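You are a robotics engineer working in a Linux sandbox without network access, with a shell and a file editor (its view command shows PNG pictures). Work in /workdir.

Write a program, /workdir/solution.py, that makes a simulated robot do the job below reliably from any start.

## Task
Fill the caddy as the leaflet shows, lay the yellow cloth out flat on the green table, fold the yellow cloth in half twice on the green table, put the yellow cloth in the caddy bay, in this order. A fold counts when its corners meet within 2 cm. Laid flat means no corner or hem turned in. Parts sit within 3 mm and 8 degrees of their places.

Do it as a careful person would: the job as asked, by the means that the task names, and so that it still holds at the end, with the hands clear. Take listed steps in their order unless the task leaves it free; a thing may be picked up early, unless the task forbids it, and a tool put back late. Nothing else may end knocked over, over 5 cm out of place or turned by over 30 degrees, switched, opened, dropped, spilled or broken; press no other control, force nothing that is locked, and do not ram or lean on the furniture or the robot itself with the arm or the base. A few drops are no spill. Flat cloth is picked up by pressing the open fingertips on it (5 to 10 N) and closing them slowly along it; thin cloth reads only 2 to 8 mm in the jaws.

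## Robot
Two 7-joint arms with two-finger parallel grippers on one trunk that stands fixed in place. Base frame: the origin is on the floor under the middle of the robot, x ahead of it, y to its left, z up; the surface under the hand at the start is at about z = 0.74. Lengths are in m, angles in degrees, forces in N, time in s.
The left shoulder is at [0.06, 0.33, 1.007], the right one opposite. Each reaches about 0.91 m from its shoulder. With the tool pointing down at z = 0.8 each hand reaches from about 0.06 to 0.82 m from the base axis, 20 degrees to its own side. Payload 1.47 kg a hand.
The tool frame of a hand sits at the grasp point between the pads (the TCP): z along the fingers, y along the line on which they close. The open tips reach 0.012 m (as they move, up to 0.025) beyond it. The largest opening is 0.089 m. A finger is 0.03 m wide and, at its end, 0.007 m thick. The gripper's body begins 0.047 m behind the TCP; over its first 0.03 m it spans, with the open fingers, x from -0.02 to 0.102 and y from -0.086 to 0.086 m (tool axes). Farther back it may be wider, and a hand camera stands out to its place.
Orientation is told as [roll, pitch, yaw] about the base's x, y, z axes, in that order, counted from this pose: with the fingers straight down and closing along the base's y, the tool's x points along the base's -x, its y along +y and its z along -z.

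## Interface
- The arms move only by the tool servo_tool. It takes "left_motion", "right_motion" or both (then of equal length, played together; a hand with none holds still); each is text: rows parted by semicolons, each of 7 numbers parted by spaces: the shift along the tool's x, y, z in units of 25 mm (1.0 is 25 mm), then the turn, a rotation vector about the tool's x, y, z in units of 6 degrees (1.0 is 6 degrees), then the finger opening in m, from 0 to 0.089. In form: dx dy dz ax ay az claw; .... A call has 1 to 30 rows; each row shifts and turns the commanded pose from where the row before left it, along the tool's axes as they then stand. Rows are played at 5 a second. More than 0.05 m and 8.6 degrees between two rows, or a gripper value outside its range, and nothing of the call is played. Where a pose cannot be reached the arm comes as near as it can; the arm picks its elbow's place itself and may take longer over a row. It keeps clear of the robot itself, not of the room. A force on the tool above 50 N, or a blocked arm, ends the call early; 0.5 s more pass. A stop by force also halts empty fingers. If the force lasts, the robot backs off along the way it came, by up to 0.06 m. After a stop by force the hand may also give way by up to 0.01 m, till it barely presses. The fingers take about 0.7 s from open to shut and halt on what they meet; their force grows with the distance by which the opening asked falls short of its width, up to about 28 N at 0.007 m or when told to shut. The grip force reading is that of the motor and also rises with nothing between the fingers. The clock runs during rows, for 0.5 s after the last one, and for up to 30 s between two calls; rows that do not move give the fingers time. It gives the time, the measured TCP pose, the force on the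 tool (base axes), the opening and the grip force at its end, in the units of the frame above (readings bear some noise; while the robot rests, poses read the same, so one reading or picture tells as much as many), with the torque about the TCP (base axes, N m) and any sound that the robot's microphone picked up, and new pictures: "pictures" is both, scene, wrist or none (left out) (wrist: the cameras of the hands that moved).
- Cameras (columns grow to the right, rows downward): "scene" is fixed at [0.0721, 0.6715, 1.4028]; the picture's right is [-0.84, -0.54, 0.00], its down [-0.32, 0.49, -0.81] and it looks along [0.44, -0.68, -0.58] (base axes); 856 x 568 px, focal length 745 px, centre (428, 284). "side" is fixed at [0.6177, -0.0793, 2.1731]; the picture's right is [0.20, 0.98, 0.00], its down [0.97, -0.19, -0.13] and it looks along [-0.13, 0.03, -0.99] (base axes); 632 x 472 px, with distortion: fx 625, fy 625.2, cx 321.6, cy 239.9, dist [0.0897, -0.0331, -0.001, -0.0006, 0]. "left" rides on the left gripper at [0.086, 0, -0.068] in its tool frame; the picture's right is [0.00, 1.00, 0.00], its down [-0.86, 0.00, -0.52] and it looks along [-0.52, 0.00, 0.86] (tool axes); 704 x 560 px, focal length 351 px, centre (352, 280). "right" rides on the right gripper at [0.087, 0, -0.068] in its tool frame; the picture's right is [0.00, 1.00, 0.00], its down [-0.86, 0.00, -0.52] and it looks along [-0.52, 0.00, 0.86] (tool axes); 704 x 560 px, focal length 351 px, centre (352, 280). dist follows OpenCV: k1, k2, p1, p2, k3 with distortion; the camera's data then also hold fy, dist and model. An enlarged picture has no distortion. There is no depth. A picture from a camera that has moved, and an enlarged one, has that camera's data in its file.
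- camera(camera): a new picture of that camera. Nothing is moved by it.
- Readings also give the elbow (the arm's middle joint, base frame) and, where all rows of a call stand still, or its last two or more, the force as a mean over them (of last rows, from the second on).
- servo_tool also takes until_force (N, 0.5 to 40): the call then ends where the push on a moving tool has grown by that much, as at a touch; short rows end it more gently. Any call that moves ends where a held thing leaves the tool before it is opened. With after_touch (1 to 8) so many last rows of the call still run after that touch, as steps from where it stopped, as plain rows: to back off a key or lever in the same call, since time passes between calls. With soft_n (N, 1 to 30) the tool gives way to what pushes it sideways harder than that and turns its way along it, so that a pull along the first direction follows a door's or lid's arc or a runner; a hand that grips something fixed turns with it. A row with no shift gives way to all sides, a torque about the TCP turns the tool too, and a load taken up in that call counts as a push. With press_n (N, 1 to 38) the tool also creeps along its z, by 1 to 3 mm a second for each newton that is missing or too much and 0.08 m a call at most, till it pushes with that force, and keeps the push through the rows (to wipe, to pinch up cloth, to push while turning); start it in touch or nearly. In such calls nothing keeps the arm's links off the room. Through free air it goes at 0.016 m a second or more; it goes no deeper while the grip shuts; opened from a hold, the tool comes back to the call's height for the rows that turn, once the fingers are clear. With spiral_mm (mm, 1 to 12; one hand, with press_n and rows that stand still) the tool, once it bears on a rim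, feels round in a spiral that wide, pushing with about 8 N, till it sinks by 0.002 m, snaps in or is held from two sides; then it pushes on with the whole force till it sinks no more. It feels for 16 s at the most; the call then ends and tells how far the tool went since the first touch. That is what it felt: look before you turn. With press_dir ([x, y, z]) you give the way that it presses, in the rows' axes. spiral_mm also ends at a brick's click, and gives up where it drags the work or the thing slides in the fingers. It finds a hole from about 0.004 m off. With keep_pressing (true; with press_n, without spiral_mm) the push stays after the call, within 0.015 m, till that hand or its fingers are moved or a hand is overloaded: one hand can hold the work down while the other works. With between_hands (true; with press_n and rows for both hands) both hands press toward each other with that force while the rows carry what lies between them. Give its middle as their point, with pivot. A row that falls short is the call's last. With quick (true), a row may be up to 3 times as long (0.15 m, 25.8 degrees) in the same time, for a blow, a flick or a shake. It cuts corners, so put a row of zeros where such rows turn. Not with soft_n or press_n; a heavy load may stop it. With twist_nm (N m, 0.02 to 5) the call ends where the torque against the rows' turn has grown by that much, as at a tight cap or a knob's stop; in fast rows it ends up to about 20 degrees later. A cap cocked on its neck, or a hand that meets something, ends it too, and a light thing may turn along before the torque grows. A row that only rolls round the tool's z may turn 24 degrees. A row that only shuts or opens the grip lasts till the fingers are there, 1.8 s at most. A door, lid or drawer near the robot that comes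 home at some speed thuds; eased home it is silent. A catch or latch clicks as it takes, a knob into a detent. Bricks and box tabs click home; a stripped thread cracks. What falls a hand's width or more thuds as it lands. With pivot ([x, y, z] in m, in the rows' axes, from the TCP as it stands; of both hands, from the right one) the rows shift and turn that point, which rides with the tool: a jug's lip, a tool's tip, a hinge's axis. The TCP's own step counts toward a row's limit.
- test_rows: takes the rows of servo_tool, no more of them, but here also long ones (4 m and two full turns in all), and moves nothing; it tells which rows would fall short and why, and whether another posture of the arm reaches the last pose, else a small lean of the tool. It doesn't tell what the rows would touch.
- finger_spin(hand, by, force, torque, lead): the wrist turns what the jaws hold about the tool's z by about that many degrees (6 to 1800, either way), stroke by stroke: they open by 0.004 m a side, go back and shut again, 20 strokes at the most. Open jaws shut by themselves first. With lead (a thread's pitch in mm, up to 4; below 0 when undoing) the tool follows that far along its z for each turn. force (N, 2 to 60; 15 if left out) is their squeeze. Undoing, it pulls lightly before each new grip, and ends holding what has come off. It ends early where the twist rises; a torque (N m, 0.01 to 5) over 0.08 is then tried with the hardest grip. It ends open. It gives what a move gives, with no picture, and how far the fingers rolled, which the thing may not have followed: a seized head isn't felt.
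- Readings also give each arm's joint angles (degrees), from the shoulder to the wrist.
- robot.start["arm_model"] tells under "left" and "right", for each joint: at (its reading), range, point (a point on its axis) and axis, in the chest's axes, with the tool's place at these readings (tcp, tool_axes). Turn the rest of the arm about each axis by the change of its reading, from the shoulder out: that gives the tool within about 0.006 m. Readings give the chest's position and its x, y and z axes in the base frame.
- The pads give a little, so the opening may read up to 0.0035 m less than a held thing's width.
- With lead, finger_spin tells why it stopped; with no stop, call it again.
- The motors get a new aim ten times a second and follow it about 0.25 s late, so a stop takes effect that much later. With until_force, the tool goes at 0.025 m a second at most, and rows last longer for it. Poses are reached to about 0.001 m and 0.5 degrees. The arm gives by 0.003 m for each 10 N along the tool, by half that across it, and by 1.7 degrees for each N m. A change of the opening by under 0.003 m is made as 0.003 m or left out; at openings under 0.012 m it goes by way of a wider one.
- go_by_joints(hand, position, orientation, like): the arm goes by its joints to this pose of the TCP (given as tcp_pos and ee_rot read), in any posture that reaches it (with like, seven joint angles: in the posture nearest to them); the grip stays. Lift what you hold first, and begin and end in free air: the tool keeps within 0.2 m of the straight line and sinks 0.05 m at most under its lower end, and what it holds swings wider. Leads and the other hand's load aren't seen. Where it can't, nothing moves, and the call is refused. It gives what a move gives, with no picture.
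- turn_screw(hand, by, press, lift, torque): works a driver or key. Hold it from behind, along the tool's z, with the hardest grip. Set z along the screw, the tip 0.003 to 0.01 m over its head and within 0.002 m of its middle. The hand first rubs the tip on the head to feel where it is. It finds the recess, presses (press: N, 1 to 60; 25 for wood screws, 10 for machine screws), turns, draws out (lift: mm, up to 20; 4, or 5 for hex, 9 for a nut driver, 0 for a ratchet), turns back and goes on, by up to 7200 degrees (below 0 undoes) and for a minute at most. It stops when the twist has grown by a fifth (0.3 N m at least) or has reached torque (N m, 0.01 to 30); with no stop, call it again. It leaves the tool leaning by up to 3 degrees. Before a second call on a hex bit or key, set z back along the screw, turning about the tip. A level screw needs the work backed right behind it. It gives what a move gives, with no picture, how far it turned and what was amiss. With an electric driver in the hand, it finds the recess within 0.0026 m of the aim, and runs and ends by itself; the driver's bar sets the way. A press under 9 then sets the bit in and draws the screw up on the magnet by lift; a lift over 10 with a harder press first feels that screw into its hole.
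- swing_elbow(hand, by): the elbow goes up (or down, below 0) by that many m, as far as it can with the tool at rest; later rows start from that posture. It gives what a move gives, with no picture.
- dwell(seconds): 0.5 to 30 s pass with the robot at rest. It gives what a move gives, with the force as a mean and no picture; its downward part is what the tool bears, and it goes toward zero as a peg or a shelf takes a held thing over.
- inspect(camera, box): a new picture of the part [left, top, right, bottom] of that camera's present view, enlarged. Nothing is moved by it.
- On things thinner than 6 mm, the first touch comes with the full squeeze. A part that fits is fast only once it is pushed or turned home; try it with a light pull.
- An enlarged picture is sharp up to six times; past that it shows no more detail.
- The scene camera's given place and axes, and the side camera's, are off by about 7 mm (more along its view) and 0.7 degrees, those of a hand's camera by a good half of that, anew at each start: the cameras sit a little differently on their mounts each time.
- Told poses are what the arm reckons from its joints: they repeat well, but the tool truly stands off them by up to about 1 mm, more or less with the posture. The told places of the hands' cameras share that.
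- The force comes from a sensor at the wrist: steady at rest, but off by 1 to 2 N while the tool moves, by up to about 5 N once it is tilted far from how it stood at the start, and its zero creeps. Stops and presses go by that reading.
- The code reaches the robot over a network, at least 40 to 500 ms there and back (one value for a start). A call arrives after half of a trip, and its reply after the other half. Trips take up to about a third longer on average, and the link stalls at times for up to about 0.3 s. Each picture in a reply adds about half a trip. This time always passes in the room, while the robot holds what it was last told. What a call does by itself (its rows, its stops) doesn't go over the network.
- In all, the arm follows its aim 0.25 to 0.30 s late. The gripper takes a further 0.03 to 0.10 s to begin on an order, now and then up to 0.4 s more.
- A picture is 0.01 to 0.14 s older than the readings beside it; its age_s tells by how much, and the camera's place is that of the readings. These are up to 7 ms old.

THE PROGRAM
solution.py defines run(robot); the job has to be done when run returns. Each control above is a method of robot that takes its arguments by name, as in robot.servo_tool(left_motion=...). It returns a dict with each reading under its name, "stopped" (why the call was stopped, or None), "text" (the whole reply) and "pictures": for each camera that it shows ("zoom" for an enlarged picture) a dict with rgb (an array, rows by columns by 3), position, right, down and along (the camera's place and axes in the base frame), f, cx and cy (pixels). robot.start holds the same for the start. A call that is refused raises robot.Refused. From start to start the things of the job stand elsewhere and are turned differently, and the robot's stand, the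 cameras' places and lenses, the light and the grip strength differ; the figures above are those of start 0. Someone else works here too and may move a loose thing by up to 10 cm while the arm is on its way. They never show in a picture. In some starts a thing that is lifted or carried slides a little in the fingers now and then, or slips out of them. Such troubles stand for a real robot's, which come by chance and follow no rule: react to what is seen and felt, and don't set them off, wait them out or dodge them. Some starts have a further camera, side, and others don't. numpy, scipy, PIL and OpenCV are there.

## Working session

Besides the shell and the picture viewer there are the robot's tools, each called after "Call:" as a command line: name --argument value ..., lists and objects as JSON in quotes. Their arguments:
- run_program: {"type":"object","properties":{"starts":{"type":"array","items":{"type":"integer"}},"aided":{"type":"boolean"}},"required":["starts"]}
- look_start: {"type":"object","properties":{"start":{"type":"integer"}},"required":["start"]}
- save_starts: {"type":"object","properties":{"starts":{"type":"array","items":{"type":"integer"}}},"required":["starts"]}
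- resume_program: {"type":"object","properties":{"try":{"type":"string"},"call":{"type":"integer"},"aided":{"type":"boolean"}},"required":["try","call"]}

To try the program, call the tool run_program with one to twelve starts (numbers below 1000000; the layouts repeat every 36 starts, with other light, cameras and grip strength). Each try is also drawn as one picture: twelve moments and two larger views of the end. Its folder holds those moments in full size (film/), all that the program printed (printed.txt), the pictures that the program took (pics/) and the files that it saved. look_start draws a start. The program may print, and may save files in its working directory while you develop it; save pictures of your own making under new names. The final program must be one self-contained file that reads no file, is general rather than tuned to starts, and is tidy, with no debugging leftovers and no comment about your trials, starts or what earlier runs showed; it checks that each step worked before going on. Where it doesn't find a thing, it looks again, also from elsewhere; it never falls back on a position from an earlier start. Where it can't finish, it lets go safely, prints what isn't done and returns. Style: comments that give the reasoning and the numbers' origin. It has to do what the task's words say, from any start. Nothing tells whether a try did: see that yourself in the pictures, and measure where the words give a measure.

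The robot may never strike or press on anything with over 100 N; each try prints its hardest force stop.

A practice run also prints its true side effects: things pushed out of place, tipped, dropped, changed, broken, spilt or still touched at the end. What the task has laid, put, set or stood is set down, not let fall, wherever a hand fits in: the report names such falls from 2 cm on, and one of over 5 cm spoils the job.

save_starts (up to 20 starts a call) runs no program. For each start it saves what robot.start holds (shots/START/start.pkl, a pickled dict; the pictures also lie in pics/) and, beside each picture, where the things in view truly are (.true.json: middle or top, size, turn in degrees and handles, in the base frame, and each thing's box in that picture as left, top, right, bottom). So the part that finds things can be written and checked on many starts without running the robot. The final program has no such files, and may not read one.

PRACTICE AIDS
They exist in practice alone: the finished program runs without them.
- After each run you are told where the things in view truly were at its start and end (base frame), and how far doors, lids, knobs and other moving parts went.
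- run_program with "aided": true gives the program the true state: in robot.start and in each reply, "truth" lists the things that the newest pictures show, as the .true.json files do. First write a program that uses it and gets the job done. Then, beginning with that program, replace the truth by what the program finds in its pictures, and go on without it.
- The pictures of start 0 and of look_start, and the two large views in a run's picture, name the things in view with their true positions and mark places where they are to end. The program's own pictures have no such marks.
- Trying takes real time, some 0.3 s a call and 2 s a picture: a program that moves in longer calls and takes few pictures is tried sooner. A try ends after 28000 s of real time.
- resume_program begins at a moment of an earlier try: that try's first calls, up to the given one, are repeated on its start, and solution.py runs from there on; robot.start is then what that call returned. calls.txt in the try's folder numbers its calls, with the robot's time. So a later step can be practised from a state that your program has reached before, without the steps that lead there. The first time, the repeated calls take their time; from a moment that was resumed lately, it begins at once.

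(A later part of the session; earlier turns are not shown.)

```bash
cd /workdir; cat src/85_fold.py; cat exp4.py; cat src/dbg.py
```

```text
# ---------------------------------------------------------------- folding it and putting it away

TABLE_LENGTH = 1.285


def corners_from(outline, direction):
    """The outline's four corners, anticlockwise; the first two end the side that faces this way."""
    corners = outline.quad()[0]
    return np.roll(corners, -np.argmax((corners + np.roll(corners, -1, 0)) @ direction), 0)


def plan_first_fold(bench, outline):
    """Both hands take the cloth up along its middle line, so that the halves hang side by side
    with their corners together, and lay it down with that line leading. Gives the pinches,
    the poses for them, and the way."""
    near_left, near_right, far_right, far_left = corners_from(outline, towards(180))
    right, left = (near_right + far_right) / 2, (near_left + far_left) / 2
    along = unit(left - right)
    pinches = {"right": Pinch(right + 0.02 * along, left_of(along), 0.036), "left": Pinch(left - 0.02 * along, left_of(along), 0.036)}
    poses = {"right": pinches["right"].pose(bench, "right", -90), "left": pinches["left"].pose(bench, "left", 270)}
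    # A half hangs 0.13 m below the fingertips. The last 0.08 m drag it, which unrolls a corner
    # that came down the wrong way. The strip is to end abreast of the caddy's bay.
    end = np.array([bench.front + 0.085, max((left[1] + right[1]) / 2, bench.caddy.xy[1] + 0.335)])
    course = ((0.21, 0.15), (0.195, 0.125), (0.12, 0.06), (0.07, 0.022), (0, 0.006))
    half, turn = np.linalg.norm(pinches["left"].xy - pinches["right"].xy) / 2, wrap(90 - heading(along))
    way = [{hand: holding(bench, hand, pinches[hand].xy, 0.14, pose.yaw, pose.lean) for hand, pose in poses.items()}]
    way += [{hand: holding(bench, hand, end + (back, side * half), height, poses[hand].yaw + turn)
             for hand, side in (("right", -1), ("left", 1))} for back, height in course]
    if min(arms_apart(bench, station) for station in [poses] + way) < 0.01:
        raise Trouble("the arms would meet")
    return pinches, poses, way


def can_fold(bench, outline):
    try:
        return bool(plan_first_fold(bench, outline))
    except Trouble:
        return False


def check_place(outline, view, near):
    if not outline.agrees_with(view, near):
        raise Trouble("the cloth is not where it was")


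def first_fold(bench, outline):
    """Makes the first fold; gives the middle of the strip, whose open side is the far one."""
    rig, (pinches, poses, way) = bench.rig, plan_first_fold(bench, outline)
    show(outline,'carry',pinches.values()) #D
    hover(bench, pinches, poses)
    check_place(outline, rig.look("left"), pinches["left"].xy)
    take_hold(bench, pinches, poses, 0.002)
    for part in (way[:2], way[2:]):
        rig.check(rig.go(as_ways(part), speed=0.1, settle=1))
        check_grip(rig, pinches)
    release(rig, list(pinches), towards(180))
    return (way[-1]["left"].p + way[-1]["right"].p)[:2] / 2 + (0.05, 0)


def tipped(xy, height, tilt, slant, opening=0.0, facing=0.0):
    """The left hand with its near fingertip so high above this place. The jaws close in the
    upright plane that faces this way; the fingers point ahead by the tilt and to the left by the slant."""
    ahead, (cos, sin) = towards(facing), towards(tilt)
    fingers = towards(slant) @ np.array([lifted(sin * ahead, -cos), lifted(left_of(ahead), 0)])
    lean = unit(fingers[:2]) * np.degrees(np.arccos(-fingers[2]))
    pose = Pose((0, 0), 0, 270 + facing + wrap(heading(lean_matrix(lean).T @ lifted(cos * ahead, sin)) - facing), lean)
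    tip = pose.world((0, -opening / 2, tip_reach(opening)))
    return pose.shifted(lifted(xy, TABLE + height + 0.015 * abs(pose.axes[2, 0])) - tip)


def ease(bench, pose, opening):
    """By how many degrees the left arm stays clear of a folded elbow and of a straight wrist at
    this pose; below 0 where it can't stand so."""
    joints = bench.posture("left", pose)
    if joints is None or bench.clearance(pose.world(hand_points(opening))) < 0.004:
        return -90
    # The hand's back has to stay 0.17 m from the axis of its own arm's foot.
    back = np.linalg.norm((pose.world((0, 0, -0.22)) - SHOULDER["left"])[:2])
    return min(166 - joints[3], 88 - abs(joints[4]), joints[5] - 15, 300 * (back - 0.17))


class Scoop:
    """Several layers can't be pinched off the table without shifting them. So the folded cloth is
    slid part way over the table's front edge and taken by its faces: the near finger comes up
    from below, while the far one stays 14 mm or more above the table."""

    def __init__(self, bench, cornerwise):
        """The edge lies so near the shoulder that the arm needs a place far to the left, and a
        slant. A corner can be taken with flatter fingers, as they may point along the edge;
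        that bends it less, which would shift its layers."""
        def merit(option):
            y, self.slant = option
            poses = [self.pose((bench.front - 0.04, y), height, self.opening) for height in (0.035, -self.dip)]
            return min(10, *(ease(bench, pose, self.opening) for pose in poses)) - 0.3 * abs(self.slant - slants[0]) - y

        self.bench, self.edge, self.cornerwise = bench, bench.front, cornerwise
        self.tilt, self.facing, slants = (55, -48, (0,)) if cornerwise else (30, 0, (-15, -20, -25, -30, -35))
        # Such overhangs are enough to grip and still stand out stiffly. A square lies with its
        # diagonal turned towards the fingers, as far as its side stays on the table.
        self.overhang, self.lie = (0.037, -25) if cornerwise else (0.022, 0)
        # So far below the table the near pad passes under the drooping overhang.
        self.dip, self.opening = (0.036, 0.062) if cornerwise else (0.022, 0.072)
        self.left_end = bench.right_end + TABLE_LENGTH
        self.y, self.slant = max(product(np.arange(self.left_end - 0.08, bench.caddy.xy[1] + 0.3, -0.02), slants), key=merit)

    def pose(self, xy, height, opening):
        return tipped(xy, height, self.tilt, self.slant, opening, self.facing)

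    def find_edge(self, outline):
        """Takes the table's edge from the picture that shows the overhang, so that its errors cancel."""
        corner = (self.bench.front - 0.03, outline.middle[1] - 0.15)
        green = outline.view.from_above(outline.view.masks["table"].astype(np.float32), corner, (0.06, 0.3), TABLE)
        plain = (green[:15].max(0) < 0.5) & (green[-15:].min(0) > 0.5)
        if plain.sum() > 20:
            self.edge = corner[0] + 0.001 * (len(green) - 0.5 - np.median(green[:, plain].sum(0)))
        log('   EDGE',self.edge-self.bench.front,plain.sum()) #D

    def slide(self, outline):
        """Slides the cloth as a whole under both fingertips, till what was its left side, or that
        side's far corner, overhangs the edge. Gives its outline there, and its near and far
        ends. The overhang droops out of sight, so it is reckoned from the far end."""
        bench, rig, side = self.bench, self.bench.rig, 90
        length = np.linalg.norm(((-1, 0, 1, 0) if self.cornerwise else (-0.5, -0.5, 0.5, 0.5)) @ corners_from(outline, towards(side)))
        park(bench, "right")
        for _ in range(4):
            a, b, c, d = corners_from(outline, towards(side))
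            far, inward = (c, unit(unit(c - b) + unit(c - d))) if self.cornerwise else ((c + d) / 2, unit(c + d - a - b))
            middle, turn = far - length / 2 * inward, wrap(self.lie - heading(inward))
            goal = (self.edge - self.overhang, self.y) + length / 2 * towards(self.lie)
            log('   SLIDE',middle-goal,turn,length,self.y) #D
            if abs(turn) < 4 and np.all(np.abs(middle - goal) < (0.005, 0.015)):
                return outline, far - length * inward, far
            pinch = Pinch(middle, inward, 0.08)
            pose = pinch.pose(bench, "left", 210 - turn / 2)
            hover(bench, {"left": pinch}, {"left": pose})
            check_place(outline, rig.look("left"), (a + d) / 2)
            rig.check(rig.go({"left": pose.shifted((0, 0, 0.02))}))
            press_down(rig, "left", pose, pinch.opening)
            # It is turned where all of it stays on the table.
            radius = np.linalg.norm(c - middle) + 0.005
            stops = [(self.edge + radius, min(goal[1], self.left_end - radius))] * int(abs(turn) > 20) + [goal]
            way = [Pose(xy, rig.pose("left").p[2], pose.yaw + turn) for xy in stops]
            rig.check(rig.go({"left": way}, speed=0.06, settle=1, **{**pressing(pose), "press_n": 5}))
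            rig.go({"left": rig.pose("left").shifted((0, 0, 0.05))})
            outline, side = look_at_cloth(bench, goal, 0.22 + 1.2 * radius, TABLE + 0.003), side + turn
            show(outline,'over') #D
            self.find_edge(outline)
        raise Trouble("the cloth did not slide to the edge")

    def take(self, outline, clear, under, closing, layers):
        """The near fingertip goes down at a place clear of the overhang, on under it, and up
        through these places, heights and openings."""
        bench, rig = self.bench, self.bench.rig
        course = [(clear, 0.035, self.opening), (clear, -self.dip, self.opening), (under, -self.dip, self.opening)] + closing
        stations = [(self.pose(*station), station[2]) for station in course]
        bench.travel("left", *stations[0])
        check_place(outline, rig.look("left"), outline.middle)
        for part in (stations[1:2], stations[2:3], stations[3:]):
            rig.check(rig.glide("left", part))
            if not rig.is_at("left", part[-1][0], 0.004):
                raise Trouble("the hand fell short")
        rig.fingers(["left"], [0.0])
        print('w%.1f'%(1000*rig.width('left')),end=' '); watch(bench,'shut','left') #D
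        if rig.width("left") < (layers - 0.5) * 0.0011:     # a layer reads 1.1 to 1.2 mm in the jaws
            raise Trouble("not all layers were caught")

    def holding(self, xy, height, tilt, slant, facing=0.0):
        """The pose nearest to this tilt and slant at which the arm is at ease."""
        for more, aside in sorted(product(range(-50, 46, 5), (0, 5, -5, 10, -10, -15)), key=lambda change: abs(change[0]) + 2 * abs(change[1])):
            pose = tipped(xy, height, tilt + more, slant + aside, 0.0, facing)
            if ease(self.bench, pose, 0.03) > 0 and stretch_of("left", pose) < ARM - 0.012:
                return pose
        raise Trouble("a place for the cloth is out of reach")

    def carry(self, way, speed=0.1, **options):
        rig = self.bench.rig
        rig.check(rig.go({"left": way}, speed=speed, settle=1, **options))
        check_grip(rig, ["left"])


def second_fold(bench, outline):
    """Two hands don't fit side by side on the strip, but it is stiff enough to be turned over by
    one end. Gives the middle of the square, whose open corner is the far left one."""
    scoop = Scoop(bench, False)
    outline, near, far = scoop.slide(outline)
    # The open side is the limper one, so the hand takes it 10 mm nearer to that. The rising pad
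    # carries the cloth's end round the edge, while the jaws narrow.
    first, last = np.array([scoop.edge, near[1] + 0.01]), far + (-0.008, 0.01)
    closing = [(first - (back, 0), height, opening) for back, height, opening in ((0.007, 0, 0.057), (0.003, 0.005, 0.047), (0.003, 0.006, 0.014))]
    scoop.take(outline, near + (-0.015, 0.01), first - (0.016, 0), closing, 2)
    # The fingertips hold 20 mm of it; their arch stays inside the half circle that the free cloth allows.
    way = [scoop.holding(first + t * (last - first), max(height * (SIDE / 2 - 0.02), 0.012), tilt, scoop.slant) for t, height, tilt in
           ((0.04, 0.25, 28), (0.15, 0.56, 22), (0.5, 0.78, 3), (0.8, 0.52, -13), (0.97, 0.16, -15), (1, 0, -15))]
    scoop.carry(way)
    watch(bench,'laid','left') #D
    release(bench.rig, ["left"], towards(0))
    return far - (SIDE / 4, 0)


def into_bay(bench, outline):
    """Takes the square by its open corner, so that its own corners stay together, and draws it
    into the bay with that corner leading: the near wall strokes flat what trails behind.
    Gives its middle; the open corner is the far right one."""
    rig, scoop = bench.rig, Scoop(bench, True)
    outline, near, _ = scoop.slide(outline)
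    check_caddy(bench)
    park(bench, "right")
    # In a bay that is far away it goes to the left end.
    aside = np.clip(np.linalg.norm(bench.caddy.xy - SHOULDER["left"][:2]) - 0.75, 0, 0.03)
    middle, ahead = bench.caddy.world(BAY_MIDDLE + (0.008, 0.005 + aside)), bench.caddy.angle - 45
    skew, under = scoop.lie - scoop.facing, np.array([scoop.edge - 0.016, near[1] - 0.016])

    def holding_it(xy, height, tilt, diagonal, hung):
        """The grip is askew to the diagonal. As far as the cloth hangs, a slant makes up for
        that, since a side corner that stands out flops over."""
        return scoop.holding(xy, height, tilt, -hung * skew, diagonal - (1 - hung) * skew)

    # It hangs 0.18 m below the fingertips, and the held corner falls 0.04 m beyond them.
    free, outside = under + 0.13 * towards(scoop.lie), middle - 0.18 * towards(ahead)
    way = [holding_it(under + t * (free - under), height, tilt, scoop.lie, hung)
           for t, height, tilt, hung in ((0.1, 0.04, 35, 0.3), (0.4, 0.11, 15, 0.7), (1, 0.2, 5, 1))]
    way += [holding_it(free + t * (outside - free), 0.215, 0, scoop.lie + t * (ahead - 180 - scoop.lie), 1) for t in (0.25, 0.5, 0.75)]
    way += [holding_it(middle + on * towards(ahead), height, tilt, ahead - 180, hung) for on, height, tilt, hung in
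            ((-0.18, 0.2, 0, 1), (-0.11, 0.188, 0, 1), (-0.05, 0.15, 5, 0.8), (0, 0.1, 10, 0.5), (0.03, 0.058, 15, 0.25),
             (0.048, 0.032, 15, 0.1), (0.058, 0.018, 15, 0))]
    scoop.take(outline, under - 0.04 * towards(scoop.facing), under, [(under, -0.012, 0.034), (under, -0.002, 0.014)], 4)
    scoop.carry(way[:3]); watch(bench,'up','left') #D
    scoop.carry(way[3:7]); watch(bench,'hang','left') #D
    scoop.carry(way[7:-1])
    rig.go({"left": way[-1]}, speed=0.025, until_force=4)
    watch(bench,'laid','left') #D
    rig.fingers(["left"], [0.016] * 3)
    for on, up in ((0.008, 0.003), (0, 0.05)):
        rig.go({"left": rig.commanded("left").shifted(lifted(on * towards(ahead - skew), up))}, grip=0.034, speed=0.05, settle=1)
    return middle


def hand_for(bench, xy):
    """The left hand if it reaches this place upright (0.69 m), or as well as the right one.
    The other hand makes room."""
    far = {hand: np.linalg.norm(xy - shoulder[:2]) for hand, shoulder in SHOULDER.items()}
    hand, other = ("left", "right") if far["left"] < max(0.69, far["right"]) else ("right", "left")
    park(bench, other)
    return hand


class OpenCorner:
    """The corner of the folded cloth that points this way, at which its own corners should meet.
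    Layers look all alike, so they are told by touch."""

    def __init__(self, bench, outline, direction):
        corners = outline.quad()[0]
        corners = np.roll(corners, -np.argmax(corners @ direction), 0)
        self.xy = corners[0]
        self.back, self.aside = sorted((unit(other - self.xy) for other in corners[[1, 3]]), key=lambda leg: abs(leg[1]))
        self.bench, self.hand = bench, hand_for(bench, self.xy)
        # In the bay the fingertips can't overhang the cloth as far.
        room = bench.caddy.in_bay(self.xy)
        self.overhang = 0.016 if room < -0.03 else min(room - 0.009, 0.016)

    def touch(self, pose):
        """Presses the shut fingertips (14 by 30 mm) down at this pose; gives their height."""
        rig, hand, above = self.bench.rig, self.hand, pose.shifted((0, 0, 0.034))
        if rig.is_at(hand, above, 0.1):
            rig.check(rig.go({hand: [above, pose.shifted((0, 0, 0.022))]}, grip=0.0, speed=0.12))
        else:
            self.bench.travel(hand, above, 0.0)
        press_down(rig, hand, pose, 0.0)
        height = rig.pose(hand).p[2]
        log('   TOUCH',1000*(height-pose.p[2]),float(rig.force(hand)[2]),pose.lean) #D
        rig.go({hand: rig.pose(hand).at(above.p[2])}, speed=0.12)
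        return height

    def is_full(self):
        """Whether its last 14 mm each way are as thick as the cloth is farther in."""
        # Turned by 10 degrees, so that the last joint stays clear of its end.
        probe = Pinch(self.xy + (0.015 - self.overhang) * self.back + 0.007 * self.aside, turned(self.aside, -10 * (self.hand == "right")), 0.0)
        pose = probe.pose(self.bench, self.hand, mid_yaw(self.hand, self.xy))
        lack = self.touch(pose.shifted(lifted(0.05 * (self.back + self.aside), 0))) - self.touch(pose)
        print('t%.1f'%(1000*lack),end=' '); log('   LACK',1000*lack,self.xy) #D
        return lack < 0.6 * LAYER

    def look(self):
        outward = -unit(self.back + self.aside)
        yaw = min(yaw_choices(self.hand, self.xy, heading(outward) + 180, 360), default=mid_yaw(self.hand, self.xy))
        view = self.bench.look_at(self.hand, lifted(self.xy, TABLE), 0.22, yaw, (352, 270))
        keep(view,self) #D


def look_at_fold(bench, near, length):
    """The outline of the folded cloth, which must be a rectangle of this length and half the
    cloth's width. Layers that lie 20 mm apart would make it 10 mm wider."""
    floor = BAY_FLOOR if bench.caddy.in_bay(near) > 0 else TABLE
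    outline = look_at_cloth(bench, near, 0.24 + 0.55 * length, floor + 0.005, hand_for(bench, near - (0.05, 0)))
    corners = corners_from(outline, towards(0))
    excess = np.linalg.norm(corners - np.roll(corners, -1, 0), axis=1) - (length, SIDE / 2, length, SIDE / 2)
    gaps(outline,'F1' if length>0.2 else 'F2' if floor==TABLE else 'BAY'); show(outline,'fold' if floor==TABLE else 'bay') #D
    outline.neat = outline.whole and outline.quad()[1] < 0.014 and np.abs(excess).max() < 0.012
    return outline

ROUNDS=12
def need(ok,why):
    if not ok: raise Trouble(why)
def run(robot):
    global SPY
    SPY=robot=Spy(robot); SPY.limit=1050; folded_at=None
    try:
        bench=cloth_bench(robot)
        for attempt in range(8):
            try:
                o=lay_flat(bench,lambda o:can_fold(bench,o),folded_at); folded_at=None
                near=first_fold(bench,o)
                o=look_at_fold(bench,near,SIDE); need(o.neat,'untidy1'); folded_at=list(corners_from(o,towards(0))[:2])
                for s in(1,-1):
                    k=OpenCorner(bench,o,(1,s)); k.look(); k.is_full()
                o=look_at_fold(bench,near,SIDE); folded_at=None
                near=second_fold(bench,o)
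                o=look_at_fold(bench,near,SIDE/2); need(o.neat,'untidy2'); k=OpenCorner(bench,o,(1,1)); k.look(); k.is_full()
                o=look_at_fold(bench,near,SIDE/2)
                near=into_bay(bench,o)
                o=look_at_fold(bench,near,SIDE/2); log('   NEAT',o.neat); k=OpenCorner(bench,o,(1,-1)); folded_at=[k.xy]; k.look(); k.is_full()
                o=look_at_fold(bench,near,SIDE/2); OpenCorner(bench,o,(1,-1)).look()
                if SPY.clock>800: break
            except Trouble as t: print('TROUBLE',t,end=' '); log('TROUBLE',str(t)); put_down(bench)
            print('|',end=' ')
    except TimeoutError: print('time')

# ---- debugging layer
import os, json
LOG=open('log.txt','w')
def log(*a):
    LOG.write(' '.join(('%.4f'%x if isinstance(x,float) else np.array2string(x,precision=4,suppress_small=True,max_line_width=200) if isinstance(x,np.ndarray) else str(x)) for x in a)+'\n'); LOG.flush()
class Spy:
    def __init__(s,robot): s.r=robot; s.start=robot.start; s.Refused=robot.Refused; s.n=0; s.truth={}; s.clock=0; s.limit=1e9; s.take(robot.start)
    def take(s,r):
        for t in r.get('truth',[]): s.truth[t['name']]=t
        s.clock=r.get('clock',s.clock)
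    def __getattr__(s,name):
        f=getattr(s.r,name)
        def g(**k):
            if s.clock>s.limit: raise TimeoutError()
            r=f(**k); s.n+=1; s.take(r)
            hs=[h for h in('left','right') if h+'_motion' in k or k.get('hand')==h]
            o=' '.join('%s=%s'%(a,b) for a,b in k.items() if not a.endswith('_motion'))
            if name!='test_rows':
                log('  #%d %.1f %s %s'%(s.n,s.clock,name[:6],o),*['%s n%d p%s r%s F%s w%.4f g%.0f j7=%.0f e%s'%(h[0],k.get(h+'_motion','').count(';')+1,r[h+'_tcp_pos'],r[h+'_ee_rot'],r[h+'_contact_force'],r[h+'_grip_width'],r[h+'_grasp_force'],r[h+'_joint angles'][6],np.round(r[h+'_elbow'],2)) for h in hs if h+'_tcp_pos' in r],*(['STOP',r['stopped']] if r.get('stopped') else []),
                    *[l for l in r['text'].split('\n') if ('short' in l or 'sound' in l or 'heard' in l) and name=='servo_tool'])
            return r
        return g
SPY=None
def cloth_truth():
    c=SPY.truth.get('yellow cloth') if SPY else None
    return (np.array(c['own_corners']),c['lies_open']) if c else (None,None)
NS=[0]
def save(name,img):
    NS[0]+=1; cv2.imwrite('d%02d_%s.jpg'%(NS[0],name),np.ascontiguousarray(img[...,::-1]))
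TN={'black jar':'black cream jar','brown jar':'brown cream jar','red jar':'red cream jar','dauber':'round dauber','cleaner bottle':'small cleaner bottle','spray can':'proofing spray can','suede pack':'suede rubber pack','lace pack':'lace pack'}
def err(name,p):
    t=SPY.truth.get(TN[name])
    if not t: return '%.4f,%.4f'%tuple(p.xy)
    return '(%.1f,%.1f%s)'%(*(1000*(p.xy-t['centre'][:2])),',%.1f'%wrap(p.angle+90-t['yaw'],180) if PARTS[name].box else '')
def inhand(name,grasp,bench):
    t=SPY.truth.get(TN[name])
    if not t: return ''
    ps=bench.rig.pose('right'); s=Spot(t['centre'],0,t['centre'][2]-PARTS[name].height/2)
    return 'off%s tilt%s yaw%s'%(np.round(1000*(ps.p-grasp.pose(s,ps.yaw).p),1),t.get('tilt'),t['yaw'])
def show(o,name,pinches=(),marks=()):
    c=SPY.truth['wooden caddy']['centre'][:2]+np.array([-0.25,0.06]) if name[:3]!='bay' else SPY.truth['wooden caddy']['centre'][:2]+np.array([-0.25,-0.3])
    im=np.clip(o.view.from_above(o.view.image,c,(0.48,0.62),o.z)*1.3,0,255).astype(np.uint8); px=lambda q:tuple(int(v) for v in((np.array(q[:2])-c)*1000)[::-1])
    for v in o.vertices: cv2.circle(im,px(v.xy),3,(0,0,255),-1); cv2.putText(im,'%.0f'%(v.clean*10),px(v.xy-0.02*v.inward),0,0.7,(0,0,255),2)
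    tc,op=cloth_truth()
    if tc is not None:
        for q in tc: cv2.circle(im,px(q),7,(255,0,0),2)
        cv2.putText(im,'%.2f A%.4f'%(op,o.area),(5,470),0,0.9,(255,255,255),2)
    for m,col in zip(pinches,((255,0,255),(0,255,255))):
        u=m.across; v=left_of(u)
        for sg in(-1,1): cv2.line(im,px(m.xy+sg*u*m.opening/2-v*0.015),px(m.xy+sg*u*m.opening/2+v*0.015),col,3)
    save(name,im)
def cloth_bench(robot):
    """bench for cloth-only experiments"""
    rig=Rig(robot); bench=Bench(rig)
    for n in PARTS: t=SPY.truth[TN[n]]; bench.spots[n]=Spot(t['centre'],t['yaw']-90); bench.trust[n]=1
    views=search_caddy(bench)[1:]; bench.leaflet=find_leaflet(views,bench.caddy)
    C=np.array(SPY.truth['wooden caddy']['centre'][:2]); bench.front=C[0]-0.210; bench.right_end=C[1]-0.505
    park(bench,'right'); views=calibrate(bench,'left'); bench.leaflet=find_leaflet(views,bench.caddy) or bench.leaflet
    bench.stowed=set(PARTS); bench.spots={}
    return bench
def gaps(o,tag):
    TAG[0]=tag
    q,st=o.quad(); c=cloth_truth()[0]; iu=np.triu_indices(4,1)
    d=np.linalg.norm(c[:,None]-c,axis=2)[iu]; d2=np.linalg.norm(c[:,None,:2]-c[:,:2],axis=2)[iu]; k=np.argsort(d); k=k[:2] if tag=='F1' else k[-1:]
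    log('STATE',tag,o.area,st,o.whole,np.linalg.norm(q-np.roll(q,1,0),axis=1),'3d',d[k],'2d',d2[k],c.round(3).tolist()); print(tag,'/'.join('%.0f'%(1000*x) for x in d[k]),'(%.0f)'%(1000*d2[k].max()),end=' ')
def runno(): return int(os.path.basename(os.getcwd()).split('_')[0]) if os.path.basename(os.getcwd())[:3].isdigit() else -1
def snap(bench,tag,at,half=110):
    """zoomed scene picture round a place + truth"""
    r=bench.rig.robot
    if not hasattr(snap,'v'): snap.v=View(r.camera(camera='scene')['pictures']['scene'])
    u,v=snap.v.pixel(np.array(at)); H,W=snap.v.rgb.shape[:2]; u=np.clip(u,half*1.29,W-half*1.29); v=np.clip(v,half,H-half)
    p=r.inspect(camera='scene',box=[int(u-half*1.29),int(v-half),int(u+half*1.29),int(v+half)])['pictures']
    save(tag,np.clip(list(p.values())[0]['rgb']*1.4,0,255).astype(np.uint8))
def observer(bench,cam,target):
    """right hand so that its camera stands at cam and looks at target"""
    d=unit(np.array(target)-cam); az=heading(d); off=np.degrees(np.arccos(-d[2]))
    p=Pose((0,0),0,az if az<0 else az-360,(off-31.2)*towards(az)); p=p.shifted(np.array(cam)-p.world(CAMERA))
    return p
def watch(bench,tag,hand='right'):
    v=bench.rig.look(hand); save(tag,v.rgb[::-1,::-1] if v.axes[2,1]>0 else v.rgb); log('  C',tag,G(cloth_truth()[0]),cloth_truth()[0].round(3).tolist(),'w',bench.rig.width('left'))
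def G(c): iu=np.triu_indices(4,1); return '%.0f(%.0f)'%(1000*np.linalg.norm(c[:,None]-c,axis=2)[iu].max(),1000*np.linalg.norm(c[:,None,:2]-c[:,:2],axis=2)[iu].max())
TAG=['']
def keep(view,k):
    import pickle; NS[0]+=1
    pickle.dump(dict(rgb=view.rgb,origin=view.origin,axes=view.axes,lens=view.lens,xy=k.xy,back=k.back,aside=k.aside,truth=cloth_truth()[0],tag=TAG[0],hand=k.hand),open('k%02d_%s.pkl'%(NS[0],TAG[0]),'wb'))
ZOOM=False
def zoom(rig,tag,hand='left'):
    rig=getattr(rig,'rig',rig); p=rig.robot.inspect(camera=hand,box=[212,215,492,430])['pictures']; save(tag+'_'+hand[0],list(p.values())[0]['rgb']); log('  C',tag,cloth_truth()[0].round(3).tolist(),'w',rig.width(hand))
def state(o,tag=''):
    log('STATE',o.area,cloth_truth()[1],o.whole,o.quad()[1],o.is_flat(),tag,cloth_truth()[0].round(3).tolist()); print(tag+'%.0f'%(100*cloth_truth()[1]),end=' ')
```

```bash
cd /workdir; sed -n 150,245p src/80_handle.py
```

```text
    rig, empty = bench.rig, poses
    gather(rig, pinches, poses)
    log('   GRIP',[(h,rig.width(h),rig.now[h+'_grasp_force'],pinches[h].opening,pinches[h].step,round(np.linalg.norm(poses[h].lean))) for h in poses]) #D
    for _ in range(2):
        empty = {hand: pose.shifted(lifted(deeper * pinches[hand].across, 0)) for hand, pose in empty.items() if not has_cloth(rig, hand)}
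        if empty and min(bench.clearance(pose.world(hand_points(0.045))) for pose in empty.values()) > 0.002:
            for hand in empty:
                rig.fingers([hand], [pinches[hand].opening] * 2)
            gather(rig, pinches, empty)
            log('   REGRIP',[(h,rig.width(h),rig.now[h+'_grasp_force']) for h in empty]) #D
    check_grip(rig, poses)


def release(rig, hands, outward, sweep=0.025):
    """The gathered cloth stands doubled between the fingers. The front one makes way for it to
    spring open, while the rear one stays and then strokes it flat on its way out."""
    if ZOOM: [zoom(rig,'laid',h) for h in hands] #D
    rig.fingers(hands, [0.014] * 3)
    for ahead, up, opening in ((0.015, tip_reach(0.04) - TIP, 0.04), (sweep, 0, 0.04), (0, 0.05, 0.055)):
        rig.go({hand: rig.commanded(hand).shifted(lifted(ahead * outward, up)) for hand in hands}, grip=opening,
               speed=0.05 if ahead else 0.12, settle=ahead < 0.02)
        if ZOOM and ahead: [zoom(rig,'rel',h) for h in hands] #D


def stand_back(bench):
    """The right hand waits above the caddy's bay, out of the left camera's way."""
    xy, now = bench.caddy.xy + (-0.12, -0.08), bench.rig.pose("right")
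    pose = reaching("right", xy, 0.96, np.clip(now.yaw, -270, -60), 0.04)
    if not bench.rig.is_at("right", pose, 0.01):
        if bench.rig.pose("left").p[1] < xy[1] + 0.25:
            park(bench, "left")
        bench.travel("right", pose, 0.055)


def check_caddy(bench):
    """From where it waits, the right hand sees whether the caddy has been moved."""
    stand_back(bench)
    if not track_caddy(bench, bench.rig.look("right")):
        park(bench, "left")
        find_caddy_again(bench, "right")
        stand_back(bench)


def trail(bench, hand):
    """Lets the cloth hang from one hand and lays it out towards the caddy, so that the held point
    comes to lie where the right hand reaches it. Gives that place."""
    rig, end = bench.rig, np.array([bench.front + 0.17, bench.caddy.xy[1] + 0.22])
    # By one corner it hangs 0.38 m long. The last 0.08 m drag it, which unrolls a tucked-in tip.
    course = ((0.46, 0.42), (0.45, 0.39), (0.33, 0.31), (0.16, 0.14), (0.03, 0.03), (0, 0.006))
    yaw, now = 180 if hand == "left" else -180, rig.pose(hand)
    for share in (1, 0.7, 0.4, 0.1):
        try:
            up = holding(bench, hand, np.maximum(now.p[:2], (bench.front + 0.06, -1)), max(0.25, now.p[2] - TABLE - TIP), now.yaw)
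            way = [up] + [holding(bench, hand, end + (0, share * behind), height, yaw) for behind, height in course]
        except Trouble:
            continue
        rig.check(rig.go({hand: way}, speed=0.2))
        release(rig, [hand], towards(-90))
        return end
    raise Trouble("there is no room to lay the cloth")


def put_down(bench):
    """After a mishap: lays down what either hand still holds, and lets go."""
    rig = bench.rig
    hands = [hand for hand in SHOULDER if has_cloth(rig, hand)]
    if hands and rig.pose(hands[0]).p[2] > TABLE + 0.08:
        try:
            if hands[0] == "left":
                rig.fingers(["right"], [0.03] * 2)
                stand_back(bench)
            else:
                park(bench, "left")
            trail(bench, hands[0])
        except Trouble:
            pass
    for hand in SHOULDER:
        if has_cloth(rig, hand):
            rig.go({hand: rig.pose(hand).at(TABLE + TIP + 0.01)}, speed=0.025, until_force=4)
        if rig.asked[hand] == 0 or rig.pose(hand).p[2] < TABLE + 0.05:
            rig.fingers([hand], [0.035] * 3)
            rig.go({hand: rig.pose(hand).shifted((0, 0, 0.06))})


# ---------------------------------------------------------------- laying it flat

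def square_round(outline):
    """The corners of the square that the cloth would cover with its turned-in parts opened. Where
    that is not plain, it is the far hem that is missing, as that was held last."""
    def corners(x):
        return x[:2] + turned(SIDE / 2 * np.array([(-1, -1), (1, -1), (1, 1), (-1, 1)]), x[2])

    def misfit(x):
        outside = np.abs(turned(outline.points[::4] - x[:2], -x[2])).max(1) - SIDE / 2
        return np.log1p((outside / 0.003) ** 2).clip(0, 2.5).mean() + 100 * np.maximum(outside - 0.003, 0).mean() - 5 * x[0]
```

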